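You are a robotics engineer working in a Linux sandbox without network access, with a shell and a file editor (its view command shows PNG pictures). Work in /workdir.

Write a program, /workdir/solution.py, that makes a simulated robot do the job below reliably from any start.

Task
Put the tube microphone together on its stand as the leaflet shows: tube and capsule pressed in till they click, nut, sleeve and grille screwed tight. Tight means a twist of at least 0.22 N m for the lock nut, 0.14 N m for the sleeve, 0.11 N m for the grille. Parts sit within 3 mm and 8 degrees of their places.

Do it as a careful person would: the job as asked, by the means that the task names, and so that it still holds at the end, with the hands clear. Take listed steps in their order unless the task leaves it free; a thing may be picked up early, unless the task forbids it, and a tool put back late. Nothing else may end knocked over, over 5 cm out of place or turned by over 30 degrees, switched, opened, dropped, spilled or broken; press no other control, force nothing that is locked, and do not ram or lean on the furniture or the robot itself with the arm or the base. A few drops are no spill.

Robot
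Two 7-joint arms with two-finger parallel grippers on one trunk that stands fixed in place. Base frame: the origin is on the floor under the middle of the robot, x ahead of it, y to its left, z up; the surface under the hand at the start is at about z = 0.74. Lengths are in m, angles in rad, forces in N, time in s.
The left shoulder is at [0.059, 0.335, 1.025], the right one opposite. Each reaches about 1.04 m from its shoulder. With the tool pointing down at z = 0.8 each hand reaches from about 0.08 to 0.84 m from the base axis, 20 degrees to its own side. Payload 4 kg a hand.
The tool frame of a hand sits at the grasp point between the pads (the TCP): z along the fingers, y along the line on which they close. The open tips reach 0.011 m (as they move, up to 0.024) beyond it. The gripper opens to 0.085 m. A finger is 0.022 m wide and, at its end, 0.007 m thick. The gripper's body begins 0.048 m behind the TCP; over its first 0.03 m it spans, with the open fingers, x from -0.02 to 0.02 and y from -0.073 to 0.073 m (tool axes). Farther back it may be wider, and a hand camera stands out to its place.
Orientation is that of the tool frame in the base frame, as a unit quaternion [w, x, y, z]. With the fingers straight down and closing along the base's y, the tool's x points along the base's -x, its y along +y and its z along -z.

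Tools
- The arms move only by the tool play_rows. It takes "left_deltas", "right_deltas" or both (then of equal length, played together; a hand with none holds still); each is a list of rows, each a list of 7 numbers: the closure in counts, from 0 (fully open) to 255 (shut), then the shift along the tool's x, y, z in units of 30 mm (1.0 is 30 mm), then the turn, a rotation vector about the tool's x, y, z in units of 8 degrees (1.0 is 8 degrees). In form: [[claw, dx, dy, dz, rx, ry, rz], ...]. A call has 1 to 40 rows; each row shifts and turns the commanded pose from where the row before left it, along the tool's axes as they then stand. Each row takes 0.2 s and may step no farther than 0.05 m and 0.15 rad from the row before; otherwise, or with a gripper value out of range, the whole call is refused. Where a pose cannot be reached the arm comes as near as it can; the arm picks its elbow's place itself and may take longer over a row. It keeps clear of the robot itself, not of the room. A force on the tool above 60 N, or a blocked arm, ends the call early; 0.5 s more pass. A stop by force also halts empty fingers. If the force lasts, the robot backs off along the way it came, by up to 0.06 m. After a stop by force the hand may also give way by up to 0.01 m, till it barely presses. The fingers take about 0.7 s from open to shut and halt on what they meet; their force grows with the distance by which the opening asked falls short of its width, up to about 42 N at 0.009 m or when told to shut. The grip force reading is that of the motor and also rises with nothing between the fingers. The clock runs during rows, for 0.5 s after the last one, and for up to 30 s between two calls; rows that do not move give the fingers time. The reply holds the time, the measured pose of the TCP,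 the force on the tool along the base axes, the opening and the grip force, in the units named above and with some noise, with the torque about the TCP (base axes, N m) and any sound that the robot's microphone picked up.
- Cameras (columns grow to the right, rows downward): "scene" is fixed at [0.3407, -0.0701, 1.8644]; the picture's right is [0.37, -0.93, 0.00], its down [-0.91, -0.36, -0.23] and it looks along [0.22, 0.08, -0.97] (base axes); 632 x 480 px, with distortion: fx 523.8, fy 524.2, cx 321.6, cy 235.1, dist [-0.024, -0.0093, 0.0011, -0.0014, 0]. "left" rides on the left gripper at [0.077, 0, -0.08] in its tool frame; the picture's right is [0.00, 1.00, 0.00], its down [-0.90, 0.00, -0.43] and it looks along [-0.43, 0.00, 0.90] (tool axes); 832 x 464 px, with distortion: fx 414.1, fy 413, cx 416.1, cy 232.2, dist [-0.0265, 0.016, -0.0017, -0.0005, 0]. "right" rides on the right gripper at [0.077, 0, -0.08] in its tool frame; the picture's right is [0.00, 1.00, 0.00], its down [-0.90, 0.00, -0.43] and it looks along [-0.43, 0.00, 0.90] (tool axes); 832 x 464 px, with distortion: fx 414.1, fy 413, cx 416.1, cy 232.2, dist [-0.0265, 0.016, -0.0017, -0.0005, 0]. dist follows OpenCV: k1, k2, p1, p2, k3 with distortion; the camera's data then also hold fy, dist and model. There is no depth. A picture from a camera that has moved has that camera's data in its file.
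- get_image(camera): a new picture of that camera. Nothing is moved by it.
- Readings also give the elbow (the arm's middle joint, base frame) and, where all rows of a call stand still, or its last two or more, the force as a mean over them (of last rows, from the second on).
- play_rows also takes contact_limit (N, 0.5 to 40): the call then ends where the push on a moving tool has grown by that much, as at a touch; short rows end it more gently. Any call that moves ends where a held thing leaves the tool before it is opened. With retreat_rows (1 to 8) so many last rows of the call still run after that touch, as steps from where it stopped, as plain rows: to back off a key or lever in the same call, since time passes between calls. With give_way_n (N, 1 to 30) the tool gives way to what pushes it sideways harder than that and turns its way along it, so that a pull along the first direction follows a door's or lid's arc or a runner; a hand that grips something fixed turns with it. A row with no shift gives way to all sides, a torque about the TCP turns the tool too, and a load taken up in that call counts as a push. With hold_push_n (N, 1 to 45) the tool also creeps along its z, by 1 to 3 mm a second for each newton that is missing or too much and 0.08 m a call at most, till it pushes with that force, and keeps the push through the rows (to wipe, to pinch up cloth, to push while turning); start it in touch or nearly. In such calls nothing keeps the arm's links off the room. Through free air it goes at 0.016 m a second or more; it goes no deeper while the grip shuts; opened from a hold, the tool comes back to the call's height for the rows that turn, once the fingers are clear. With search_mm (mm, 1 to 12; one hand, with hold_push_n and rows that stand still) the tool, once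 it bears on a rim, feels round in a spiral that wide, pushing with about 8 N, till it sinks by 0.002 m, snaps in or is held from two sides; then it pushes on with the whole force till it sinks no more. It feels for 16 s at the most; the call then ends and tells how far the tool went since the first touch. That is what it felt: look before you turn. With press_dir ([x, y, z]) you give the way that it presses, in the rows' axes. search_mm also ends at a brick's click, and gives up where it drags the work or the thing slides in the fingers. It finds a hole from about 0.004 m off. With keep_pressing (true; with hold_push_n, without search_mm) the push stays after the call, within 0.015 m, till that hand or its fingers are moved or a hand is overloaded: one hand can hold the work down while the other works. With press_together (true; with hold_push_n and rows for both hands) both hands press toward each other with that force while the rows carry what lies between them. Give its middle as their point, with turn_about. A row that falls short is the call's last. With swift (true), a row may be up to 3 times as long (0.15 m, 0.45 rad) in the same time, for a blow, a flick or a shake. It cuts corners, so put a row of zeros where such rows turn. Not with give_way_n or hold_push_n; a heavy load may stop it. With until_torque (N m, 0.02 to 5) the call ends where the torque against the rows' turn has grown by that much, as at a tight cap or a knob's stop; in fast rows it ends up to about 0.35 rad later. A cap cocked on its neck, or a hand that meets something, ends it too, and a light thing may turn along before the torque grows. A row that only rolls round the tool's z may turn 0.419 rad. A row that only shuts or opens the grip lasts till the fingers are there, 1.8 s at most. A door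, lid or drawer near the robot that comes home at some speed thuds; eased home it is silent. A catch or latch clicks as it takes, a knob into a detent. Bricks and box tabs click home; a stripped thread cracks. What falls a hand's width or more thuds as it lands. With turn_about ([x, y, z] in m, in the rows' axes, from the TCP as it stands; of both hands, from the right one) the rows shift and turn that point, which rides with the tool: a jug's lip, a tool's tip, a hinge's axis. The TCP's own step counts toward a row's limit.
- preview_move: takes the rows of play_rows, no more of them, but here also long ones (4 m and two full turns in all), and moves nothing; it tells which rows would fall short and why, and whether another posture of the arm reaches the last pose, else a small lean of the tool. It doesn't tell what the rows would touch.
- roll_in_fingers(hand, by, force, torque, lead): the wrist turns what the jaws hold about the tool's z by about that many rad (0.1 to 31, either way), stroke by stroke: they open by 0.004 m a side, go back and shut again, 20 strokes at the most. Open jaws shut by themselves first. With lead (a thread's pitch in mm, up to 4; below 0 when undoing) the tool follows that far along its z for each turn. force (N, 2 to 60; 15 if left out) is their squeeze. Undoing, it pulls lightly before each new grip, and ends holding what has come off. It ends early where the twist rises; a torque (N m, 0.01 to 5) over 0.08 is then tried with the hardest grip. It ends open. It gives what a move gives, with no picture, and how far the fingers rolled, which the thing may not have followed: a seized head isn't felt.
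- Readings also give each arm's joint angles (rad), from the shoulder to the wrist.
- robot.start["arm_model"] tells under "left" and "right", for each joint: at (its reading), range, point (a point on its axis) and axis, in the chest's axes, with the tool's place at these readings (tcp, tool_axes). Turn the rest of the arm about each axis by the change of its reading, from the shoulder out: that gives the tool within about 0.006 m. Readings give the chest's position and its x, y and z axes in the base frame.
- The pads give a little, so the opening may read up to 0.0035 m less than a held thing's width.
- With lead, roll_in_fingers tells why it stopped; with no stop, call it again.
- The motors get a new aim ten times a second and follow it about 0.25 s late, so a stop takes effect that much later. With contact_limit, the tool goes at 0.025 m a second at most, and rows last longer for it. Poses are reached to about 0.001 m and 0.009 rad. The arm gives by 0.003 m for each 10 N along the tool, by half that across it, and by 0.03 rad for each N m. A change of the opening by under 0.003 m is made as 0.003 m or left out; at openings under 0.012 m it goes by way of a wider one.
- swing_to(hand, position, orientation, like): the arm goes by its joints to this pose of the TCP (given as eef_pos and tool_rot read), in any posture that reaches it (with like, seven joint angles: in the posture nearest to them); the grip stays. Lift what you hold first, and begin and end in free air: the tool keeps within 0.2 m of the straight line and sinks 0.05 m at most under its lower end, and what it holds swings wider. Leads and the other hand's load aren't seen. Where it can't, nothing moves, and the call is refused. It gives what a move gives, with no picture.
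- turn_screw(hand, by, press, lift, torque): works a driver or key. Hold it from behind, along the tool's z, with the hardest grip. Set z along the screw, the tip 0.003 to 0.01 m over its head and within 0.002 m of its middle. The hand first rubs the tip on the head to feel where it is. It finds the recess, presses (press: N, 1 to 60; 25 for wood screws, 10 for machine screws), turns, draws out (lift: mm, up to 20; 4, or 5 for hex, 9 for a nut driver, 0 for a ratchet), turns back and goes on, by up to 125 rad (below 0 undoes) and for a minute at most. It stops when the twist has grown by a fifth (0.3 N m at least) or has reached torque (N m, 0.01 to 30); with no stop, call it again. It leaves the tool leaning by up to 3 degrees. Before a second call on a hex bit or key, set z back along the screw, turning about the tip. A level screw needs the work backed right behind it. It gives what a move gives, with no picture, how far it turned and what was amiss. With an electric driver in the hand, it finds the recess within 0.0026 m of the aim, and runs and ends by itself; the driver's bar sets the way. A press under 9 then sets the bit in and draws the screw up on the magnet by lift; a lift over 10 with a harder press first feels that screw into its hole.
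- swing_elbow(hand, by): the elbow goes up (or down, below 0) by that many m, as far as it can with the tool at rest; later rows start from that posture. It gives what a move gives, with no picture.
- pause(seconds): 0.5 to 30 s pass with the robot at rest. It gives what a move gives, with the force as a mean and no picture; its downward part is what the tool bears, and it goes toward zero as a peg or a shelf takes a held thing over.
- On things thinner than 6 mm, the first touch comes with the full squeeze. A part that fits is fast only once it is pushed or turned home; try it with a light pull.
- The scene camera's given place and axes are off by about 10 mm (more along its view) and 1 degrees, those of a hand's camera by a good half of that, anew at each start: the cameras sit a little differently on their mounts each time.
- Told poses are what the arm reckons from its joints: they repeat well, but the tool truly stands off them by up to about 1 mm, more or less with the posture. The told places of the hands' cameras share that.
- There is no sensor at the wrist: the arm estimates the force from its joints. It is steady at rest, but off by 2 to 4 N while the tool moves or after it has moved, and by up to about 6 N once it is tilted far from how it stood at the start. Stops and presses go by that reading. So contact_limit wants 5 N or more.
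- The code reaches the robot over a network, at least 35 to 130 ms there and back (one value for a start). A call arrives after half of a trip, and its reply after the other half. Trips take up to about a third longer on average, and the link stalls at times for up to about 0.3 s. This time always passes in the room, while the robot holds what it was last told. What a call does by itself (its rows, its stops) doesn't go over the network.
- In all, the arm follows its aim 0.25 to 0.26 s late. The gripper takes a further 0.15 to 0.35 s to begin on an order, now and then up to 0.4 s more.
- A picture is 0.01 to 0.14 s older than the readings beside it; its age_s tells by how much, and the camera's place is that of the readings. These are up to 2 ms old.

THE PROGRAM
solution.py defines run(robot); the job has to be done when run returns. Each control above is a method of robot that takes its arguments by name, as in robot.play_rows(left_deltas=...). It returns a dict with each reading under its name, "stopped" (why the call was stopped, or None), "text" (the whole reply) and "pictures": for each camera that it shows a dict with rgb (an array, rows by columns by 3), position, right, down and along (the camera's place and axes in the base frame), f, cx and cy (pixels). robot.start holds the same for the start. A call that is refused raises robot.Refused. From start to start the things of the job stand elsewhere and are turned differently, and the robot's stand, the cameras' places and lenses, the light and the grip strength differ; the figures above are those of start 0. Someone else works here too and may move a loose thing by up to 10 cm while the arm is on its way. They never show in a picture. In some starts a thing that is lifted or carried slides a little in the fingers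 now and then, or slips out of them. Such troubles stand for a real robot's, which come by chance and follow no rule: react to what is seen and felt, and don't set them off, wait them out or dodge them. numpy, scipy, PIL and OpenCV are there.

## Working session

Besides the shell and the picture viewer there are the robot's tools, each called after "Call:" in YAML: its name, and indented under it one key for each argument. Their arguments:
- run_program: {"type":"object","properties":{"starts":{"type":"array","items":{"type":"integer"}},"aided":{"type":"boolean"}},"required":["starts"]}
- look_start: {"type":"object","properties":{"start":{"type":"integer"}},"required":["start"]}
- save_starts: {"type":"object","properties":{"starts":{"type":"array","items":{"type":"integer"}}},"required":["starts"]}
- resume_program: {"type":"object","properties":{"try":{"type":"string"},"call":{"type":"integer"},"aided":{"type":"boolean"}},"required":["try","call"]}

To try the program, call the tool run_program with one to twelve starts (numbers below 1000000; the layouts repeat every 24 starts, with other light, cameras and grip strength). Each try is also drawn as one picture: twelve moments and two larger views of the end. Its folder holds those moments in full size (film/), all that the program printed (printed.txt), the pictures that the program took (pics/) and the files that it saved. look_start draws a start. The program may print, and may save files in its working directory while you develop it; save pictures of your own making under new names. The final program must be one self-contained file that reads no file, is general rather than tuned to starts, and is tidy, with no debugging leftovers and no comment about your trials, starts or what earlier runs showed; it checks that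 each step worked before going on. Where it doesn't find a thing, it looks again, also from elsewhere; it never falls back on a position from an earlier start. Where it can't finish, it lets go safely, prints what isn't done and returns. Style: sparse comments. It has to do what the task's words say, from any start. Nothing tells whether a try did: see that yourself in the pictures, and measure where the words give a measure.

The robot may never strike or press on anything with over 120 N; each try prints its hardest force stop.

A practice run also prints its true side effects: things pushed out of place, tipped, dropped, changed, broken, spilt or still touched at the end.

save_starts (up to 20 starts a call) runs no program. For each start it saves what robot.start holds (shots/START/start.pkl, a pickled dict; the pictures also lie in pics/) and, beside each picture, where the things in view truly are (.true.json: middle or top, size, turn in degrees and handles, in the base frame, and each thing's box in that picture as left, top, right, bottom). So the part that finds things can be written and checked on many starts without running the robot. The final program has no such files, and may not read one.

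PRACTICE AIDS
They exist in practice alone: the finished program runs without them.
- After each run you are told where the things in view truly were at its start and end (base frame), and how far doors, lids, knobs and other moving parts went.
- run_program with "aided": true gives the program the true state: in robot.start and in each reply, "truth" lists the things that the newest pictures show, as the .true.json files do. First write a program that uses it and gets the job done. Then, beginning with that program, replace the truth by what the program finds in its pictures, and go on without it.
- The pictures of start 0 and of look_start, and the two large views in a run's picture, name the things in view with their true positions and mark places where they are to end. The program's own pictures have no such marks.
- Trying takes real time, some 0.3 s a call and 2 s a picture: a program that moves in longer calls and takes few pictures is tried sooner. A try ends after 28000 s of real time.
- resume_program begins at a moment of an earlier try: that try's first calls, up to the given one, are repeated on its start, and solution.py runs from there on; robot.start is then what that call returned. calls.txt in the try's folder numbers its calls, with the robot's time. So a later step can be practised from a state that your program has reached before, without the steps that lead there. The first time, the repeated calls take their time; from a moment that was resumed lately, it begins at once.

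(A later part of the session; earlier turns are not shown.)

```bash
cd /workdir && cat src/50_plan.py src/60_job.py
```

```text
# ---------------------------------------------------------------- the bench and what the hands can do on it

class Part:
    """How a part is gripped and where it belongs on the base (mm)."""

    def __init__(self, radius, low, bite, length, x, seat, sinks):
        self.radius, self.low, self.bite, self.length = radius * MM, low * MM, bite * MM, length * MM
        self.seat, self.sinks = frame((x * MM, 0, seat * MM)), sinks * MM

    def grasp(self, lean, lying=False):
        """The tool's pose in the part's frame; at no lean it points down the part's axis."""
        sin, cos = abs(np.sin(lean)), np.cos(lean)
        bite = min(self.bite, (self.radius - 2 * MM - 11 * MM * abs(cos)) / sin) if lying else self.bite
        height = self.low + bite * abs(cos) + 11 * MM * sin
        return frame(Z * height) @ spin(Y, lean) @ frame(axes=DOWN) @ frame(Z * (bite - fingertip(2 * self.radius)))


PARTS = {
    "ring": Part(14, 2, 8, 10, 0, 26, 8),
    "mount": Part(26.5, 12.5, 8, 25, 0, 36, 20),
    "nut": Part(14, 3, 9, 18, POST, 48, 8),
    "body": Part(23, 24, 10, 46, 0, 40, 21),
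    "tube": Part(10.5, 22, 9, 57, 0, 79.5, 7),
    "sleeve": Part(23, 38, 16, 86, 0, 78, 57),
    "capsule": Part(12, 9.5, 9, 29, 0, 158, 6),
    "grille": Part(23, 8, 16, 58, 0, 156, 31),
    "filter": Part(6, 80, 12, 212, SOCKET, 17, 22),
}
KEYED = {"mount": (0,), "filter": (0, np.pi)}
STAND_OFF = 0.08


class Bench:
    """Where the things are: loose ones in the room's frame, fitted ones on the base."""

    def __init__(self):
        self.poses, self.fitted = {}, {}

    def shape(self, name):
        if name != "base":
            return SHAPES[name]
        rig = Shape().join(SHAPES["base"], np.eye(4))
        for part, seat in self.fitted.items():
            rig.join(SHAPES[part], seat)
        return rig

    def pose(self, name):
        return self.poses["base"] @ self.fitted[name] if name in self.fitted else self.poses[name]

    def seat(self, name):
        return self.poses["base"] @ PARTS[name].seat

    def names(self, without):
        return [name for name in [*self.poses, *self.fitted] if name not in without]

    def hulls(self, *without):
        return sum((SHAPES[name].hull.at(self.pose(name)) for name in self.names(without)), Solids())

    def screens(self, *without):
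        without += tuple(self.fitted) if "base" in without else ()
        return sum((SHAPES[name].solids.at(self.pose(name)) for name in self.names(without)), Solids())


def is_lying(pose):
    return abs(pose[2, 2]) < 0.5


def level(pose):
    """The same lying pose with its y axis level and its x axis up."""
    side = unit(np.cross(pose[:3, 2], Z))
    return frame(pose[:3, 3], np.array([np.cross(side, pose[:3, 2]), side, pose[:3, 2]]).T)


def backed(tools, by):
    return tools @ frame(-Z * by)


def raised(tools, by):
    return frame(Z * by) @ tools


def clearance(paths, width, solids):
    """For each path of tool poses, the least gap of the gripper to the solids, and to the table."""
    balls = gripper_balls(width)
    points = spread_over(paths, balls)
    table = (points[..., 2] - balls[:, 3] - TABLE).min((1, 2))
    gap = np.full(len(paths), -1.0)
    live = table > 0
    if live.any():
        margins = np.where(np.arange(len(balls)) < 24, 0, 2 * MM)
        gap[live] = (solids.distance(points[live]) - balls[:, 3] - margins).min((1, 2))
    return gap


def crowding(gap):
    return np.where(gap > 0.5 * MM, 3 * np.maximum(1 - gap / (10 * MM), 0) ** 2, np.inf)


def rated(hand, paths, cost, solids):
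    """Adds the arm's cost to that of the paths; also gives the postures to start them in."""
    postures, live = np.zeros((len(paths), 7)), np.isfinite(cost)
    cost = cost.copy()
    if live.any():
        arm, postures[live] = hand.rate(paths[live], solids)
        cost[live] += arm
    return cost, postures


class Move:
    """A tool pose with the opening and the posture in which to go for it."""

    def __init__(self, cost, tool, opening, posture):
        self.cost, self.tool, self.opening, self.posture = cost, tool, opening, posture


def rate_reaches(hand, tools, width, own, others, gaps=(24, 14, 8)):
    """Rates tool poses as places to shut or open the fingers on a thing, coming or going along the tool's z."""
    sweeps = np.stack([backed(tools, by) for by in (0, 0.012, 0.03, 0.055, STAND_OFF)], 1)
    costs = []
    for gap in gaps:
        opening = min(width + gap * MM, OPEN)
        costs.append(crowding(np.minimum(clearance(sweeps, opening, others), clearance(sweeps, opening, own) + 3 * MM))
                     + 0.5 * (1 - gap / max(gaps)) ** 2)
    shut = crowding(clearance(sweeps[:, :1], width, others) + 2 * MM)
    openings = np.minimum(width + np.array(gaps)[np.argmin(costs, 0)] * MM, OPEN)
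    return np.maximum(np.min(costs, 0), shut), openings


def rate_picks(hand, bench, name, pose, lean, turns):
    """A Move for each turn about the part's axis from which it may be picked up."""
    part, others = PARTS[name], bench.hulls(name, *(["holder"] if name == "filter" else [])) + ROOM
    tools = np.array([pose @ spin(Z, angle) @ part.grasp(lean, is_lying(pose)) for angle in turns])
    cost, openings = rate_reaches(hand, tools, 2 * part.radius, SHAPES[name].hull.at(pose), others)
    paths = np.stack([backed(tools, STAND_OFF), backed(tools, STAND_OFF / 2), tools, raised(tools, 0.05)], 1)
    cost, postures = rated(hand, paths, cost, others)
    return [Move(*row) for row in zip(cost, tools, openings, postures)]


def rate_places(hand, bench, name, target, grasp, turns, rise):
    """A Move for each turn about the part's axis with which it may be lowered to the target."""
    others = bench.hulls(name) + ROOM
    tools = np.array([target @ spin(Z, angle) @ grasp for angle in turns])
    cost, openings = rate_reaches(hand, tools, 2 * PARTS[name].radius, SHAPES[name].hull.at(target), others, (14, 8))
    paths = np.stack([raised(tools, rise), raised(tools, rise / 2), tools, backed(tools, 0.05)], 1)
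    cost = cost + crowding(clearance(paths[:, :2], 2 * PARTS[name].radius, others))
    cost, postures = rated(hand, paths, cost, others)
    return [Move(*row) for row in zip(cost, tools, openings, postures)]


def cheapest(moves):
    return min(moves, key=lambda move: move.cost)


ROUND = np.arange(24) * 15 * DEG


def plan_transfer(hands, bench, name, pose, target, rise):
    """The best (cost, hand, grasp, pick, place) that brings a part from its pose to the target."""
    lying, plans = is_lying(pose), []
    leans = (45, 60, 75, 90, 105) if lying else (60, 75, 90) if name == "filter" else (0, 10, 20, 35, 50, 70)
    for hand, lean in itertools.product(hands, sorted({sign * a * DEG for a in leans for sign in (1, -1)})):
        grasp = PARTS[name].grasp(lean, lying)
        liking = 0.8 * abs(abs(lean) - (75 * DEG if lying or name == "filter" else 0))
        if lying:
            picks = rate_picks(hand, bench, name, level(pose), lean, [0 if lean > 0 else np.pi])
        else:
            picks = rate_picks(hand, bench, name, pose, lean, ROUND)
        if not np.isfinite(cheapest(picks).cost):
            continue
        places = rate_places(hand, bench, name, target, grasp, ROUND, rise)
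        if name in KEYED:
            pairs = [(pick, places[(k + round(angle / ROUND[1])) % len(ROUND)])
                     for k, pick in enumerate(picks) for angle in KEYED[name]]
        else:
            pairs = [(cheapest(picks), cheapest(places))]
        plans += [(pick.cost + place.cost + liking, hand, lean, pick, place) for pick, place in pairs]
    return min(plans, key=lambda plan: plan[0], default=(np.inf,))


def rate_looks(hand, bench, point, distance, tilts, without):
    """Moves that point the hand's camera at a point, and the directions from which they see it."""
    tools = []
    for tilt, way in [(t * DEG, w) for t in tilts for w in (ROUND[::2] if t else [0])]:
        tipped = turn(np.array([np.cos(way), np.sin(way), 0]) * tilt)
        tools += [frame(point, tipped @ turn(Z * roll) @ DOWN) @ frame(-Z * distance) @ inv(CAMERA) for roll in ROUND[::2]]
    tools, solids = np.array(tools), bench.hulls() + ROOM
    cost = crowding(clearance(tools[:, None], OPEN, solids + Solids.one(frame(Z * (TABLE - 0.1)), (2, 2, 0.12))) / 3 - 5 * MM)
    screens = bench.screens(*without)
    around = point + 0.015 * np.array([X, Y, -X, -Y, Z])
    cost += [2 * screens.hide(around, (tool @ CAMERA)[:3, 3]).mean() if np.isfinite(c) else 0 for tool, c in zip(tools, cost)]
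    cost, postures = rated(hand, tools[:, None], cost, solids)
    return [Move(c, tool, OPEN, q) for c, tool, q in zip(cost, tools, postures) if np.isfinite(c)]


# ---------------------------------------------------------------- the job

def balls_on(name):
    """Small balls (x, y, z, radius) spread over a part's surface."""
    points = np.vstack([SHAPES[name].edges, SHAPES[name].skin])[:, :3]
    points = points[np.unique(np.round(points / 0.02), axis=0, return_index=True)[1]]
    return np.c_[points, np.full(len(points), 4 * MM)]


class Job:
    def __init__(self, robot):
        self.robot, self.bench = robot, Bench()
        self.hands = [Hand(robot, side) for side in HANDS]
        self.hands[0].other, self.hands[1].other = self.hands[::-1]
        self.parked = set()

    # ------------------------------------------------------------ getting about

    def obstacles(self, hand, *without):
        return self.bench.hulls(*without) + ROOM + hand.other.solids() + hand.other.camera_solid()

    def park(self, hand):
        if hand.side not in self.parked:
            place = (0.27, 0.52 if hand.side == "left" else -0.52, 1.1)
            tools = np.array([frame(place, turn(Z * angle) @ DOWN) for angle in ROUND[::3]])
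            cost, postures = hand.rate(tools[:, None], ROOM)
            hand.travel(tools[cost.argmin()], postures[cost.argmin()], self.obstacles(hand))
            self.parked.add(hand.side)

    def go(self, hand, tool, posture):
        self.park(hand.other)
        self.parked.discard(hand.side)
        hand.travel(tool, posture, self.obstacles(hand))

    def look(self, hand, move):
        self.go(hand, move.tool, move.posture)
        return hand.picture()

    # ------------------------------------------------------------ seeing

    def fit(self, name, pose, views, spread, about=None, without=(), reaches=(3, 2, 2, 1.5, 1.5)):
        return refine(self.bench.shape(name), pose, views, spread, about, self.bench.screens(name, *without), reaches)

    def calibrate(self, hand):
        """Learns from three views of the base how the hand's camera sits."""
        views = []
        for tilts in ((0, 15, 25), (0, 15, 25), (35, 45)):
            middle = apply(self.bench.poses["base"], (DISC * MM, 0, 0.02))
            moves = rate_looks(hand, self.bench, middle, 0.23, tilts, ("base",))
            for move, view in itertools.product(moves, views):
                move.cost += 1.5 * (np.pi - apart(move.tool, view.tool)[1]) / len(views)
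            views.append(self.look(hand, cheapest(moves)))
        hand.mount, self.bench.poses["base"], support = calibrate(views, self.bench.poses["base"])
        return views, support

    def fit_loose(self, name, views, reach):
        pose, shape, screens = self.bench.poses[name], self.bench.shape(name), self.bench.screens(name)
        middle = apply(pose, Z * PARTS[name].length / 2) if name in PARTS else pose[:3, 3]
        turns = is_lying(pose) or name in ("base", *KEYED)
        poses = turned_about(pose, middle, np.array([-6, -3, 0, 3, 6]) * DEG if turns else [0])
        pose = seek(shape, poses, views, grid(reach, MM), screens)[0]
        tilt = 0.02 if name == "filter" else 1e-4
        spread = (0.004, 0.004, 0.0005, tilt, tilt, 0.08 if turns else 1e-4)
        self.bench.poses[name], support = self.fit(name, pose, views, spread, frame(middle))
        return support

    def fit_held(self, hand, name, view):
        """How a part sits in the fingers: it may have slid between the pads, and perhaps tipped."""
        pivot = frame(Z * (fingertip(hand.width) - PARTS[name].bite / 2))
        shifts, screens = grid(8 * MM, 0.8 * MM, view.tool[:3, [0, 2]].T), self.bench.screens(name)
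        fits = []
        for tips, loose in (([0], 0.002), ([-16, -12, -8, -4, 4, 8, 12, 16], 0.03)):
            poses = [view.tool @ pivot @ spin(Y, tip * DEG) @ inv(pivot) @ hand.held for tip in tips]
            pose = seek(SHAPES[name], poses, [view], shifts, screens, most=400)[0]
            fits.append(self.fit(name, pose, [view], (0.002, 2e-4, 0.002, 0.004, loose, 0.004), view.tool @ pivot))
        pose, support = fits[int(fits[1][1] > 1.2 * fits[0][1] + 0.01)]
        return inv(view.tool) @ pose, support

    # ------------------------------------------------------------ handling

    def pick(self, hand, name, move, squeeze):
        part, poses = PARTS[name], self.bench.poses
        resting = level if is_lying(poses[name]) else np.array
        grasp = inv(resting(poses[name])) @ move.tool
        hand.grip(OPEN)
        self.go(hand, backed(move.tool, STAND_OFF), move.posture)
        views = [hand.picture()]
        self.fit_loose(name, views, 6 * MM)
        hand.move(backed(resting(poses[name]) @ grasp, 0.04))
        views.append(hand.picture())
        self.fit_loose(name, views, MM)
        hand.grip(move.opening)
        tool = resting(poses[name]) @ grasp
        stopped = hand.slide(tool, contact_limit=8)
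        if stopped:
            raise Trouble(f"the hand touched something on its way to the {name}")
        hand.move(tool, within=0.8 * MM)
        hand.grip(2 * part.radius - squeeze)
        if abs(hand.width + MM - 2 * part.radius) > 4 * MM:
            raise Trouble(f"the fingers did not shut on the {name}")
        hand.held = inv(hand.pose) @ poses.pop(name)
        hand.held[1, 3] -= apply(hand.held, Z * part.low)[1]
        self.gripped(hand, name)
        balls = balls_on(name)
        hand.load = np.c_[apply(hand.held, balls[:, :3]), balls[:, 3]]
        hand.move(raised(hand.pose, 0.05), step=0.012, within=4 * MM)

    def hover(self, hand, name, move, rise):
        """Brings the held part over its seat, looks, and gives the tool pose at which it is seated."""
        part, poses = PARTS[name], self.bench.poses
        self.go(hand, raised(move.tool, rise), move.posture)
        views = []
        for height in (part.sinks + 0.012, part.sinks + 0.003):
            view = hand.picture()
            hand.held = self.fit_held(hand, name, view)[0]
            view.blockers += SHAPES[name].solids.at(view.tool @ hand.held)
            views.append(view)
            poses["base"] = self.fit("base", poses["base"], views, (5e-4, 5e-4, 2e-4, 1e-4, 1e-4, 0.002))[0]
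            tool = self.seating(name, hand, move.tool)
            hand.move(raised(tool, height), step=0.012, within=0.8 * MM)
        return tool

    def seating(self, name, hand, near):
        """The tool pose, near a given one, at which the held part is on its seat."""
        seat = self.bench.seat(name)
        angle = heading((inv(seat) @ near @ hand.held)[:3, 0])
        if name in KEYED:
            angle = min(KEYED[name], key=lambda option: abs(wrapped(option - angle)))
        return seat @ spin(Z, angle) @ inv(hand.held)

    def release(self, hand, name, opening):
        self.bench.fitted[name] = PARTS[name].seat
        hand.grip(opening)
        hand.load = np.zeros((0, 4))
        hand.move(backed(hand.pose, 0.05), within=5 * MM)
```

```bash
cd /workdir && cat dev/exp5.py dev/exp6.py dev/common.py dev/names.py dev/build.py dev/ov.py dev/sub.py; tail -20 solution.py | head -8
```

```text
def orient(job, name):
    B = job.bench; mid = apply(B.poses[name], Z * PARTS[name].length / 2); hand = job.hands[int(mid[1] < 0)]
    hand.grip(OPEN); v = job.look(hand, cheapest(rate_looks(hand, B, mid, 0.22, (0, 15, 30), (name,))))
    B.poses[name], s = seek(SHAPES[name], turned_about(B.poses[name], mid, np.arange(72) * 5 * DEG), [v], grid(0.004, 0.001), B.screens(name))
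    job.fit_loose(name, [v], MM)
TN = {v: k for k, v in NAMES.items()}
def gripped(self, hand, name):
    h, s = self.fit_held(hand, name, hand.picture()); say('gripped', show(hand.held), '| seen', show(h), round(s, 2))
Job.gripped = gripped
def extra(r): return [l[:90] for l in r['text'].split('\n') if l and not l.startswith(('left_', 'right_', 'time', 'chest')) and 'joints' not in l]
def search(job, hand, force):
    r = hand.play([np.zeros(6)] * 3, hold_push_n=force, press_dir=(-hand.pose[2, :3]).tolist(), search_mm=4)
    say('searched', force, inbase(job, hand), hand.read('wrist_force'), extra(r))
def press(job, hand, force):
    hand.slide(raised(hand.pose, -force / 1200), step=0.001, contact_limit=force)
    say('pressed', force, inbase(job, hand), hand.read('wrist_force'), extra(hand.reading))
def lower(job, hand, tool, limit=6):
    hand.slide(raised(tool, -0.006), step=0.0015, contact_limit=limit)
    say('lowered', inbase(job, hand), hand.read('wrist_force'), extra(hand.reading))
    return hand.pose[2, 3] - tool[2, 3]
def seen(job, hand, name):
    hand.grip(OPEN); v = hand.picture()
    p = seek(SHAPES[name], [job.bench.pose(name)], [v], grid(0.02, 0.0007, (Z,)), job.bench.screens(name), most=400)[0]
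    p, s = job.fit(name, p, [v], (.0005, .0005, .003, .01, .01, .02))
    say('seen', name, show(inv(job.bench.poses['base']) @ p), round(s, 2)); truth(job, TN[name], 'base', cam=hand.side)
SCREW = {'nut': (56 + 3, 0.3), 'sleeve': (81.5 + 60, 0.2), 'grille': (160 + 22, 0.17)}
def screw(job, name):
    B = job.bench; part = PARTS[name]; hand = job.hands[0]; z, torque = SCREW[name]
    at = lambda a: B.poses['base'] @ frame((part.seat[0, 3], 0, z * MM)) @ spin(Z, a) @ frame(axes=DOWN) @ frame(-Z * fingertip(2 * part.radius))
    tools = np.array([at(a) for a in ROUND]); paths = np.stack([backed(tools, 0.07), tools], 1)
    cost, q = hand.rate(paths, B.hulls()); k = cost.argmin()
    hand.grip(OPEN); job.go(hand, paths[k, 0], q[k]); v = hand.picture(); job.fit_loose('base', [v], 3 * MM)
    hand.grip(2 * part.radius + 0.012); hand.slide(at(ROUND[k]), contact_limit=8); hand.move(at(ROUND[k]), within=0.6 * MM)
    checkpoint(job, 'screw_' + name)
    for k in range(6):
        r = hand.call('roll_in_fingers', hand='left', by=20, force=20, torque=torque, lead=1.25); hand.lose_aim(); hand.claw = int(255 * (1 - hand.width / OPEN))
        say('rolled', r.get('fingers rolled'), r.get('strokes'), r['stopped'], hand.pose[2, 3]); truth(job, TN[name], 'base', 'body', cam='left')
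        if r['stopped']: break
    hand.move(backed(hand.pose, 0.07))
def run(robot):
    job = begin(robot); B = job.bench
    for name in PARTS:
        if name in B.fitted: continue
        rise = PARTS[name].sinks + 0.04
        cost, hand, lean, pick, place = plan_transfer(job.hands, B, name, B.poses[name], B.seat(name), rise)
        say('==', name, round(cost, 2), hand.side, round(lean / DEG))
        if name == 'tube':
            hand.grip(OPEN); v = job.look(hand, cheapest(rate_looks(hand, B, apply(B.poses['base'], Z * 0.06), 0.2, (30, 45), ('base',)))); job.fit_loose('base', [v], 3 * MM)
        job.pick(hand, name, pick, 0.003 if name == 'ring' else 0.012)
        tool = job.hover(hand, name, place, rise)
        say('held', show(hand.held), hand.width)
        checkpoint(job, 'hover_' + name, tool=tool, opening=place.opening, side=hand.side)
        left = lower(job, hand, tool)
        if left > PARTS[name].sinks - 0.002 and name != 'body': search(job, hand, 9)
        for f in (10, 15, 20, 25, 30, 35) if name in ('tube', 'capsule') else (): press(job, hand, f)
        job.release(hand, name, place.opening)
        seen(job, hand, name)
        checkpoint(job, 'set_' + name)
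        if name == STOP: return
        if name in SCREW: screw(job, name); seen(job, job.hands[0], name)
STOP = ''
def extra(r): return [l[:70] for l in r['text'].split('\n') if l and not l.startswith(('left_', 'right_', 'time', 'chest')) and 'joints' not in l]
def yaws(job):
    r = job.robot.get_image(camera='left'); T = r['truth']; T = T if isinstance(T, list) else T['things']
    d = {t['name'].split()[-1]: (t['yaw'], t['foot_top_z'][0]) for t in T}
    return f"body {d.get('body')} sleeve {d.get('sleeve')} base {d.get('base')} rel {(d['sleeve'][0] - d['body'][0]) % 360 if 'body' in d else None}"
def run(robot):
    job = begin(robot); hand = job.hands[0]
    say(hand.posture, hand.chain.limits[6], yaws(job))
    def rows(claw, n, rz=0, dz=0): return [[claw, 0, 0, dz, 0, 0, rz / (8 * DEG)]] * n
    def play(r, **k):
        a = hand.call('play_rows', left_deltas=r, **k); say('   ', a['time'], a['left_eef_pos'], a['left_wrist_force'], a['left_wrist_torque'], round(hand.posture[6], 2), extra(a)); return a
    op = 90; home = hand.pose; q = hand.posture
    for t in (0.02, 0.04, 0.07, 0.1, 0.14):
        for sg in (1, -1): say('air', t); play(rows(op, 12, sg * 0.05), until_torque=t)
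    for F, t in ((10, .08), (10, .12), (10, .16), (15, .12), (15, .16), (15, .2), (20, .16), (20, .2), (20, .25), (25, .2), (25, .25), (25, .3), (30, .3), (30, .4)):
        hand.swing([home], [q]); hand.call('play_rows', left_deltas=rows(255, 1))
        play(rows(255, 8) + rows(255, 12, 0.05), hold_push_n=F, until_torque=t)
        say('F', F, t, yaws(job))
        hand.call('play_rows', left_deltas=rows(op, 1))
import glob,pickle,sys,os,time,json
for _f in sorted(glob.glob('/workdir/src/*.py')): exec(compile(open(_f).read(),_f,'exec'))
sys.path.insert(0,'/workdir/dev')
from mont import mont
np.set_printoptions(suppress=True,linewidth=200,precision=4)
def oldviews(d,h):
    x=np.load(d+'/he.npy'); out=[]
    for f in sorted(glob.glob(f'{d}/snap*{h}.pkl')):
        l,r=pickle.load(open(f,'rb')); v=View(r['pictures'][h],nudge(x)); v.reading=l; v.raw=r['pictures'][h]['rgb']; out.append(v)
    return out
def draw(v,items,crop=None,zoom=3,size=None,others=Solids()):
    im=(255*(np.clip(v.rgb,0,255)/255.)**0.6).astype(np.uint8)
    U=[v.outline(s,p,others)[1] for s,p in items]
    allu=np.vstack(U+[np.zeros((0,2))])
    if crop is None: 
        if len(allu)==0: allu=np.array([[0,0],v.size])
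        c=(allu.min(0)+allu.max(0))/2; r=(allu.max(0)-allu.min(0)).max()/2*1.1+8; crop=(c[0]-r,c[1]-r,2*r,2*r)
    if size: zoom=size/crop[2]
    A=np.array([[zoom,0,-crop[0]*zoom],[0,zoom,-crop[1]*zoom]],float)
    im=cv2.warpAffine(im,A,(int(round(crop[2]*zoom)),int(round(crop[3]*zoom))),flags=cv2.INTER_CUBIC)
    for k,u in enumerate(U):
        for a in u: cv2.circle(im,tuple(int(t) for t in np.round((a-crop[:2])*zoom*16)),12,[(0,255,0),(255,0,255),(0,255,255),(255,255,0)][k%4],-1,cv2.LINE_AA,4)
    return im
def P(x,y,z,yaw=0): return frame((x,y,z),turn(Z*yaw*DEG))
def lying(name,x,y,yaw,r,mid): return P(x,y,TABLE+r*MM,yaw)@spin(Y,90*DEG)@frame((0,0,-mid*MM))
from PIL import Image
def rundir(r): return glob.glob(f'/workdir/runs/{r}*')[0]
def runview(r,n,mount=np.eye(4),cam=None):
    f=glob.glob(f'{rundir(r)}/pics/{n:03d}_{cam or "*"}.png')[0]; d=json.load(open(f[:-3]+'json')); d['rgb']=np.array(Image.open(f).convert('RGB'))
    v=View(d,mount); v.tool=v.told@inv(CAMERA); v.raw=d['rgb']; return v
def state(r,tag): return pickle.load(open(glob.glob(f'{rundir(r)}/state_*{tag}.pkl')[-1],'rb'))
def show(p): return f'{(p[:3,3]/MM).round(2)} z={p[:3,2].round(3)} hx={heading(p[:3,0])/DEG:.1f}'
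def runview(r,n,mount=np.eye(4),cam=None):
    d=rundir(r); calls=[int(l.split()[0][1:]) for l in open(d+'/log.txt') if l.startswith('#') and 'get_image' in l]
    F=sorted(f for f in glob.glob(d+'/pics/*.png') if not os.path.basename(f).startswith('000_')); F.sort(key=lambda f:int(os.path.basename(f).split('_')[0]))
    f=F[len(F)-len(calls)+calls.index(n)]; d=json.load(open(f[:-3]+'json')); d['rgb']=np.array(Image.open(f).convert('RGB'))
    v=View(d,mount); v.tool=v.told@inv(CAMERA); v.raw=d['rgb']; return v
NAMES={'stand base':'base','rubber ring':'ring','shock mount':'mount','microphone body':'body','pop filter':'filter','lock nut':'nut','vacuum tube':'tube','sleeve':'sleeve','capsule':'capsule','grille':'grille','parts holder':'holder'}
def _P(x,y,z,yaw=0): return frame((x,y,z),turn(Z*yaw*DEG))
def truth_pose(t,flip=0):
    n=NAMES[t['name']]; x,y,z=t['centre']; a=t['yaw']
    if n=='base': return _P(x,y,TABLE,a+90)@frame(-X*DISC*MM)
    if n=='mount': return _P(x,y,TABLE,a+90)@frame(-X*MOUNT_MID*MM)
    if n=='filter': return _P(x,y,0.744,a+90)
    if n=='holder': return _P(x,y,TABLE,a+90)@frame(X*70*MM)
    if t['tilt']<45: return _P(x,y,TABLE,a)
    return _P(x,y,z,a+LYAW+180*flip)@spin(Y,90*DEG)@frame(-Z*PARTS[n].length/2)
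MOUNT_MID=16; LYAW=0
import sys,glob,base64
src=''.join(open(f).read() for f in sorted(glob.glob('/workdir/src/*.py')))
if len(sys.argv)>1:
    st=[a for a in sys.argv[1:] if a.endswith('.pkl')]
    src+=f'\nSTATE={base64.b64encode(open(st[0],"rb").read()) if st else None!r}\n'+open('/workdir/dev/wrap.py').read()
    for a in sys.argv[1:]:
        if a.endswith('.py'): src+='\n'+open(a).read()
compile(src,'solution.py','exec')
open('/workdir/solution.py','w').write(src)
import sys,glob; sys.path.insert(0,'/workdir/dev')
from mont import *
d=glob.glob(f'/workdir/runs/{sys.argv[1]}*')[0]; lo=int(sys.argv[2]) if len(sys.argv)>2 else 0; hi=int(sys.argv[3]) if len(sys.argv)>3 else 9999
pat=sys.argv[4] if len(sys.argv)>4 else ''
F=[f for f in glob.glob(d+'/ov_*.jpg') if lo<=int(f.split('/')[-1].split('_')[1])<=hi and pat in f.split('/')[-1]]
F.sort(key=lambda f:[int(x) for x in f.split('/')[-1].split('_')[1:3]])
n=len(F); cols=min(n,4 if n<=12 else 6); print(n)
mont([load(f) for f in F],cols,'/workdir/pics/a.png',1 if cols<=4 else 0.66)
def sub(f,a,b):
    f='/workdir/'+f; s=open(f).read(); assert s.count(a)==1,(f,a,s.count(a)); open(f,'w').write(s.replace(a,b))
def between(f,a,b,new):
    f='/workdir/'+f; s=open(f).read(); assert s.count(a)==1,(f,a,s.count(a)); i=s.index(a); j=s.index(b,i+1) if b else len(s); open(f,'w').write(s[:i]+new+s[j:])
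    if n=='holder': return _P(x,y,TABLE,a+90)@frame(X*70*MM)
    if t['tilt']<45: return _P(x,y,TABLE,a)
    return _P(x,y,z,a+LYAW+180*flip)@spin(Y,90*DEG)@frame(-Z*PARTS[n].length/2)
MOUNT_MID=16; LYAW=0

STATIONS = {"left": [(0.42, 0.42), (0.64, 0.42), (0.62, 0.14)], "right": [(0.40, 0.08), (0.42, -0.22), (0.64, -0.2)]}
def run(robot):
    job = begin(robot); B = job.bench; out = []; T = {}
```

Call:
run_program:
  starts: [100,101,102,103,104,105,106,107,108,109,110,111]
  aided: true

```text
start 100: the program ran to its end; ended at 60 s after 20 calls; force stops 0; side effects: none; picture: runs/019_start100/film.png
truly, at the start (base frame, m): stand base middle [0.541, 0.026, 0.768], turned -176.0 degrees; rubber ring middle [0.618, 0.513, 0.745], turned 1.0 degrees; shock mount middle [0.589, 0.364, 0.751], turned 70.0 degrees; microphone body middle [0.796, 0.426, 0.763], turned -152.0 degrees; pop filter middle [0.717, -0.184, 0.851], turned -87.0 degrees; lock nut middle [0.598, 0.26, 0.749], turned -26.0 degrees; vacuum tube middle [0.605, -0.119, 0.75], turned -154.0 degrees; sleeve middle [0.735, 0.145, 0.763], turned -65.0 degrees; capsule middle [0.599, -0.266, 0.752], turned 52.0 degrees; grille middle [0.722, -0.056, 0.763], turned -40.0 degrees; parts holder middle [0.648, -0.187, 0.752], turned -87.0 degrees
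truly, at the end (base frame, m): stand base middle [0.541, 0.026, 0.768], turned -176.0 degrees; rubber ring middle [0.618, 0.513, 0.745], turned 1.0 degrees; shock mount middle [0.589, 0.364, 0.751], turned 70.0 degrees; microphone body middle [0.796, 0.426, 0.763], turned -152.0 degrees; pop filter middle [0.717, -0.184, 0.851], turned -87.0 degrees; lock nut middle [0.598, 0.26, 0.749], turned -26.0 degrees; vacuum tube middle [0.605, -0.119, 0.75], turned -154.0 degrees; sleeve middle [0.735, 0.145, 0.763], turned -65.0 degrees; capsule middle [0.599, -0.266, 0.752], turned 52.0 degrees; grille middle [0.722, -0.056, 0.763], turned -40.0 degrees

start 101: the program ran to its end; ended at 48 s after 20 calls; force stops 0; side effects: none; picture: runs/019_start101/film.png
truly, at the start (base frame, m): stand base middle [0.71, 0.147, 0.768], turned 95.0 degrees; rubber ring middle [0.73, 0.342, 0.745], turned 74.0 degrees; shock mount middle [0.486, 0.39, 0.751], turned -53.0 degrees; microphone body middle [0.535, 0.221, 0.763], turned 131.0 degrees; pop filter middle [0.861, -0.139, 0.851], turned -91.0 degrees; lock nut middle [0.696, 0.508, 0.749], turned -61.0 degrees; vacuum tube middle [0.507, 0.157, 0.75], turned 5.0 degrees; sleeve middle [0.7, -0.001, 0.763], turned -13.0 degrees; capsule middle [0.524, -0.115, 0.752], turned 159.0 degrees; grille middle [0.549, 0.041, 0.763], turned -54.0 degrees
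truly, at the end (base frame, m): stand base middle [0.71, 0.147, 0.768], turned 95.0 degrees; rubber ring middle [0.73, 0.342, 0.745], turned 74.0 degrees; shock mount middle [0.486, 0.39, 0.751], turned -53.0 degrees; microphone body middle [0.535, 0.221, 0.763], turned 131.0 degrees; pop filter middle [0.861, -0.139, 0.851], turned -91.0 degrees; lock nut middle [0.696, 0.508, 0.749], turned -61.0 degrees; vacuum tube middle [0.507, 0.157, 0.75], turned 5.0 degrees; sleeve middle [0.7, -0.001, 0.763], turned -13.0 degrees; capsule middle [0.524, -0.115, 0.752], turned 159.0 degrees; grille middle [0.549, 0.041, 0.763], turned -54.0 degrees

start 102: the program ran to its end; ended at 60 s after 19 calls; force stops 0; side effects: none; picture: runs/019_start102/film.png
truly, at the start (base frame, m): stand base middle [0.713, 0.056, 0.768], turned -80.0 degrees; rubber ring middle [0.686, 0.353, 0.745], turned -81.0 degrees; shock mount middle [0.577, 0.402, 0.751], turned 8.0 degrees; microphone body middle [0.696, 0.237, 0.763], turned 29.0 degrees; pop filter middle [0.657, -0.14, 0.851], turned -54.0 degrees; lock nut middle [0.483, 0.208, 0.749], turned 173.0 degrees; vacuum tube middle [0.568, 0.108, 0.75], turned -57.0 degrees; sleeve middle [0.452, 0.036, 0.763], turned 17.0 degrees; capsule middle [0.803, -0.091, 0.752], turned -168.0 degrees; grille middle [0.56, -0.012, 0.763], turned 95.0 degrees
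truly, at the end (base frame, m): stand base middle [0.713, 0.056, 0.768], turned -80.0 degrees; rubber ring middle [0.686, 0.353, 0.745], turned -81.0 degrees; shock mount middle [0.577, 0.402, 0.751], turned 8.0 degrees; microphone body middle [0.696, 0.237, 0.763], turned 29.0 degrees; pop filter middle [0.657, -0.14, 0.851], turned -54.0 degrees; lock nut middle [0.483, 0.208, 0.749], turned 173.0 degrees; vacuum tube middle [0.568, 0.108, 0.75], turned -57.0 degrees; sleeve middle [0.452, 0.036, 0.763], turned 17.0 degrees; capsule middle [0.803, -0.091, 0.752], turned -168.0 degrees; grille middle [0.56, -0.012, 0.763], turned 95.0 degrees

start 103: the program ran to its end; ended at 59 s after 18 calls; force stops 0; side effects: none; picture: runs/019_start103/film.png
truly, at the start (base frame, m): stand base middle [0.629, 0.072, 0.768], turned -179.0 degrees; rubber ring middle [0.459, 0.184, 0.745], turned -85.0 degrees; shock mount middle [0.646, 0.459, 0.751], turned 128.0 degrees; microphone body middle [0.609, 0.246, 0.763], turned 131.0 degrees; pop filter middle [0.762, -0.103, 0.851], turned -59.0 degrees; lock nut middle [0.483, -0.003, 0.749], turned 144.0 degrees; vacuum tube middle [0.657, -0.111, 0.75], turned -63.0 degrees; sleeve middle [0.507, -0.105, 0.763], turned -117.0 degrees; capsule middle [0.556, -0.173, 0.752], turned -164.0 degrees; grille middle [0.774, 0.062, 0.763], turned 147.0 degrees; parts holder middle [0.702, -0.139, 0.752], turned -59.0 degrees
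truly, at the end (base frame, m): stand base middle [0.629, 0.072, 0.768], turned -179.0 degrees; rubber ring middle [0.459, 0.184, 0.745], turned -85.0 degrees; shock mount middle [0.646, 0.459, 0.751], turned 128.0 degrees; microphone body middle [0.609, 0.246, 0.763], turned 131.0 degrees; pop filter middle [0.762, -0.103, 0.851], turned -59.0 degrees; lock nut middle [0.483, -0.003, 0.749], turned 144.0 degrees; vacuum tube middle [0.657, -0.111, 0.75], turned -63.0 degrees; sleeve middle [0.507, -0.105, 0.763], turned -117.0 degrees; capsule middle [0.556, -0.173, 0.752], turned -164.0 degrees; grille middle [0.774, 0.062, 0.763], turned 147.0 degrees

start 104: the program ran to its end; ended at 59 s after 19 calls; force stops 0; side effects: none; picture: runs/019_start104/film.png
truly, at the start (base frame, m): stand base middle [0.525, 0.227, 0.768], turned 90.0 degrees; rubber ring middle [0.738, 0.437, 0.745], turned -31.0 degrees; shock mount middle [0.704, 0.307, 0.751], turned 12.0 degrees; microphone body middle [0.683, 0.171, 0.763], turned 122.0 degrees; pop filter middle [0.79, -0.153, 0.851], turned -86.0 degrees; lock nut middle [0.679, 0.467, 0.749], turned -72.0 degrees; vacuum tube middle [0.503, -0.086, 0.75], turned -117.0 degrees; sleeve middle [0.625, 0.056, 0.763], turned 79.0 degrees; capsule middle [0.527, 0.039, 0.752], turned -178.0 degrees; grille middle [0.68, -0.051, 0.763], turned -42.0 degrees; parts holder middle [0.72, -0.157, 0.752], turned -86.0 degrees
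truly, at the end (base frame, m): stand base middle [0.525, 0.227, 0.768], turned 90.0 degrees; rubber ring middle [0.738, 0.437, 0.745], turned -31.0 degrees; shock mount middle [0.704, 0.307, 0.751], turned 12.0 degrees; microphone body middle [0.683, 0.171, 0.763], turned 122.0 degrees; pop filter middle [0.79, -0.153, 0.851], turned -86.0 degrees; lock nut middle [0.679, 0.467, 0.749], turned -72.0 degrees; vacuum tube middle [0.503, -0.086, 0.75], turned -117.0 degrees; sleeve middle [0.625, 0.056, 0.763], turned 79.0 degrees; capsule middle [0.527, 0.039, 0.752], turned -178.0 degrees; grille middle [0.68, -0.051, 0.763], turned -42.0 degrees

start 105: the program ran to its end; ended at 58 s after 19 calls; force stops 0; side effects: none; picture: runs/019_start105/film.png
truly, at the start (base frame, m): stand base middle [0.53, 0.069, 0.768], turned -93.0 degrees; rubber ring middle [0.521, 0.306, 0.745], turned 41.0 degrees; shock mount middle [0.707, 0.312, 0.751], turned -88.0 degrees; microphone body middle [0.39, 0.305, 0.763], turned -170.0 degrees; pop filter middle [0.823, -0.186, 0.851], turned -93.0 degrees; lock nut middle [0.515, 0.245, 0.749], turned 96.0 degrees; vacuum tube middle [0.678, -0.076, 0.75], turned -69.0 degrees; sleeve middle [0.699, 0.088, 0.763], turned -159.0 degrees; capsule middle [0.589, -0.274, 0.752], turned 149.0 degrees; grille middle [0.523, -0.124, 0.763], turned 101.0 degrees
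truly, at the end (base frame, m): stand base middle [0.53, 0.069, 0.768], turned -93.0 degrees; rubber ring middle [0.521, 0.306, 0.745], turned 41.0 degrees; shock mount middle [0.707, 0.312, 0.751], turned -88.0 degrees; microphone body middle [0.39, 0.305, 0.763], turned -170.0 degrees; pop filter middle [0.823, -0.186, 0.851], turned -93.0 degrees; lock nut middle [0.515, 0.245, 0.749], turned 96.0 degrees; vacuum tube middle [0.678, -0.076, 0.75], turned -69.0 degrees; sleeve middle [0.699, 0.088, 0.763], turned -159.0 degrees; capsule middle [0.589, -0.274, 0.752], turned 149.0 degrees; grille middle [0.523, -0.124, 0.763], turned 101.0 degrees

start 106: the program ran to its end; ended at 59 s after 19 calls; force stops 0; side effects: none; picture: runs/019_start106/film.png
truly, at the start (base frame, m): stand base middle [0.647, 0.101, 0.768], turned -92.0 degrees; rubber ring middle [0.487, 0.388, 0.745], turned -2.0 degrees; shock mount middle [0.43, 0.042, 0.751], turned -108.0 degrees; microphone body middle [0.659, 0.449, 0.763], turned -85.0 degrees; pop filter middle [0.664, -0.189, 0.851], turned -91.0 degrees; lock nut middle [0.641, 0.308, 0.749], turned -84.0 degrees; vacuum tube middle [0.597, -0.278, 0.75], turned 79.0 degrees; sleeve middle [0.686, -0.061, 0.763], turned 82.0 degrees; capsule middle [0.594, -0.074, 0.752], turned -41.0 degrees; grille middle [0.459, -0.1, 0.763], turned 175.0 degrees; parts holder middle [0.594, -0.188, 0.752], turned -91.0 degrees
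truly, at the end (base frame, m): stand base middle [0.647, 0.101, 0.768], turned -92.0 degrees; rubber ring middle [0.487, 0.388, 0.745], turned -2.0 degrees; shock mount middle [0.43, 0.042, 0.751], turned -108.0 degrees; microphone body middle [0.659, 0.449, 0.763], turned -85.0 degrees; pop filter middle [0.664, -0.189, 0.851], turned -91.0 degrees; lock nut middle [0.641, 0.308, 0.749], turned -84.0 degrees; vacuum tube middle [0.597, -0.278, 0.75], turned 79.0 degrees; sleeve middle [0.686, -0.061, 0.763], turned 82.0 degrees; capsule middle [0.594, -0.074, 0.752], turned -41.0 degrees; grille middle [0.459, -0.1, 0.763], turned 175.0 degrees

start 107: the program ran to its end; ended at 57 s after 18 calls; force stops 0; side effects: none; picture: runs/019_start107/film.png
truly, at the start (base frame, m): stand base middle [0.614, 0.109, 0.768], turned -92.0 degrees; rubber ring middle [0.763, 0.346, 0.745], turned 19.0 degrees; shock mount middle [0.646, 0.281, 0.751], turned -96.0 degrees; microphone body middle [0.463, 0.404, 0.763], turned -78.0 degrees; pop filter middle [0.669, -0.179, 0.851], turned -67.0 degrees; lock nut middle [0.55, 0.406, 0.749], turned 157.0 degrees; vacuum tube middle [0.471, 0.03, 0.75], turned 139.0 degrees; sleeve middle [0.729, -0.077, 0.763], turned 109.0 degrees; capsule middle [0.486, -0.239, 0.752], turned 48.0 degrees; grille middle [0.611, -0.044, 0.763], turned 42.0 degrees; parts holder middle [0.604, -0.206, 0.752], turned -67.0 degrees
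truly, at the end (base frame, m): stand base middle [0.614, 0.109, 0.768], turned -92.0 degrees; rubber ring middle [0.763, 0.346, 0.745], turned 19.0 degrees; shock mount middle [0.646, 0.281, 0.751], turned -96.0 degrees; microphone body middle [0.463, 0.404, 0.763], turned -78.0 degrees; pop filter middle [0.669, -0.179, 0.851], turned -67.0 degrees; lock nut middle [0.55, 0.406, 0.749], turned 157.0 degrees; vacuum tube middle [0.471, 0.03, 0.75], turned 139.0 degrees; sleeve middle [0.729, -0.077, 0.763], turned 109.0 degrees; capsule middle [0.486, -0.239, 0.752], turned 48.0 degrees; grille middle [0.611, -0.044, 0.763], turned 42.0 degrees

start 108: the program ran to its end; ended at 60 s after 19 calls; force stops 0; side effects: none; picture: runs/019_start108/film.png
truly, at the start (base frame, m): stand base middle [0.695, 0.112, 0.768], turned -96.0 degrees; rubber ring middle [0.716, -0.08, 0.745], turned 5.0 degrees; shock mount middle [0.728, 0.295, 0.751], turned -80.0 degrees; microphone body middle [0.827, 0.406, 0.763], turned -142.0 degrees; pop filter middle [0.725, -0.182, 0.851], turned -99.0 degrees; lock nut middle [0.532, 0.261, 0.749], turned -104.0 degrees; vacuum tube middle [0.545, 0.13, 0.75], turned 177.0 degrees; sleeve middle [0.835, -0.189, 0.763], turned 100.0 degrees; capsule middle [0.641, -0.26, 0.752], turned 81.0 degrees; grille middle [0.506, -0.022, 0.763], turned 84.0 degrees; parts holder middle [0.655, -0.171, 0.752], turned -99.0 degrees
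truly, at the end (base frame, m): stand base middle [0.695, 0.112, 0.768], turned -96.0 degrees; rubber ring middle [0.716, -0.08, 0.745], turned 5.0 degrees; shock mount middle [0.728, 0.295, 0.751], turned -80.0 degrees; microphone body middle [0.827, 0.406, 0.763], turned -142.0 degrees; pop filter middle [0.725, -0.182, 0.851], turned -99.0 degrees; lock nut middle [0.532, 0.261, 0.749], turned -104.0 degrees; vacuum tube middle [0.545, 0.13, 0.75], turned 177.0 degrees; sleeve middle [0.835, -0.189, 0.763], turned 100.0 degrees; capsule middle [0.641, -0.26, 0.752], turned 81.0 degrees; grille middle [0.506, -0.022, 0.763], turned 84.0 degrees

start 109: the program ran to its end; ended at 59 s after 19 calls; force stops 0; side effects: none; picture: runs/019_start109/film.png
truly, at the start (base frame, m): stand base middle [0.685, 0.095, 0.768], turned -90.0 degrees; rubber ring middle [0.665, 0.276, 0.745], turned 35.0 degrees; shock mount middle [0.671, 0.437, 0.751], turned -171.0 degrees; microphone body middle [0.505, 0.341, 0.763], turned 93.0 degrees; pop filter middle [0.775, -0.25, 0.851], turned -114.0 degrees; lock nut middle [0.753, 0.229, 0.749], turned 79.0 degrees; vacuum tube middle [0.551, -0.022, 0.75], turned 113.0 degrees; sleeve middle [0.676, -0.092, 0.763], turned -128.0 degrees; capsule middle [0.54, -0.176, 0.752], turned -32.0 degrees; grille middle [0.557, 0.23, 0.763], turned 150.0 degrees; parts holder middle [0.711, -0.221, 0.752], turned -114.0 degrees
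truly, at the end (base frame, m): stand base middle [0.685, 0.095, 0.768], turned -90.0 degrees; rubber ring middle [0.665, 0.276, 0.745], turned 35.0 degrees; shock mount middle [0.671, 0.437, 0.751], turned -171.0 degrees; microphone body middle [0.505, 0.341, 0.763], turned 93.0 degrees; pop filter middle [0.775, -0.25, 0.851], turned -114.0 degrees; lock nut middle [0.753, 0.229, 0.749], turned 79.0 degrees; vacuum tube middle [0.551, -0.022, 0.75], turned 113.0 degrees; sleeve middle [0.676, -0.092, 0.763], turned -128.0 degrees; capsule middle [0.54, -0.176, 0.752], turned -32.0 degrees; grille middle [0.557, 0.23, 0.763], turned 150.0 degrees

start 110: the program ran to its end; ended at 59 s after 19 calls; force stops 0; side effects: none; picture: runs/019_start110/film.png
truly, at the start (base frame, m): stand base middle [0.586, 0.088, 0.768], turned 6.0 degrees; rubber ring middle [0.609, 0.369, 0.745], turned -19.0 degrees; shock mount middle [0.729, 0.331, 0.751], turned -167.0 degrees; microphone body middle [0.379, 0.166, 0.763], turned 123.0 degrees; pop filter middle [0.75, -0.18, 0.851], turned -90.0 degrees; lock nut middle [0.728, 0.449, 0.749], turned 35.0 degrees; vacuum tube middle [0.684, -0.09, 0.75], turned 161.0 degrees; sleeve middle [0.754, -0.318, 0.763], turned -77.0 degrees; capsule middle [0.686, -0.129, 0.752], turned -23.0 degrees; grille middle [0.76, -0.028, 0.763], turned -100.0 degrees; parts holder middle [0.68, -0.18, 0.752], turned -90.0 degrees
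truly, at the end (base frame, m): stand base middle [0.586, 0.088, 0.768], turned 6.0 degrees; rubber ring middle [0.609, 0.369, 0.745], turned -19.0 degrees; shock mount middle [0.729, 0.331, 0.751], turned -167.0 degrees; microphone body middle [0.379, 0.166, 0.763], turned 123.0 degrees; pop filter middle [0.75, -0.18, 0.851], turned -90.0 degrees; lock nut middle [0.728, 0.449, 0.749], turned 35.0 degrees; vacuum tube middle [0.684, -0.09, 0.75], turned 161.0 degrees; sleeve middle [0.754, -0.318, 0.763], turned -77.0 degrees; capsule middle [0.686, -0.129, 0.752], turned -23.0 degrees; grille middle [0.76, -0.028, 0.763], turned -100.0 degrees

start 111: the program ran to its end; ended at 49 s after 20 calls; force stops 0; side effects: none; picture: runs/019_start111/film.png
truly, at the start (base frame, m): stand base middle [0.639, 0.243, 0.768], turned -97.0 degrees; rubber ring middle [0.491, 0.268, 0.745], turned 63.0 degrees; shock mount middle [0.458, 0.467, 0.751], turned -35.0 degrees; microphone body middle [0.783, 0.535, 0.763], turned -159.0 degrees; pop filter middle [0.775, -0.096, 0.851], turned -99.0 degrees; lock nut middle [0.696, 0.422, 0.749], turned -112.0 degrees; vacuum tube middle [0.635, 0.055, 0.75], turned 84.0 degrees; sleeve middle [0.441, 0.195, 0.763], turned 24.0 degrees; capsule middle [0.559, -0.014, 0.752], turned 5.0 degrees; grille middle [0.524, 0.085, 0.763], turned -104.0 degrees; parts holder middle [0.706, -0.085, 0.752], turned -99.0 degrees
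truly, at the end (base frame, m): stand base middle [0.639, 0.243, 0.768], turned -97.0 degrees; rubber ring middle [0.491, 0.268, 0.745], turned 63.0 degrees; shock mount middle [0.458, 0.467, 0.751], turned -35.0 degrees; microphone body middle [0.783, 0.535, 0.763], turned -159.0 degrees; pop filter middle [0.775, -0.096, 0.851], turned -99.0 degrees; lock nut middle [0.696, 0.422, 0.749], turned -112.0 degrees; vacuum tube middle [0.635, 0.055, 0.75], turned 84.0 degrees; sleeve middle [0.441, 0.195, 0.763], turned 24.0 degrees; capsule middle [0.559, -0.014, 0.752], turned 5.0 degrees; grille middle [0.524, 0.085, 0.763], turned -104.0 degrees
```

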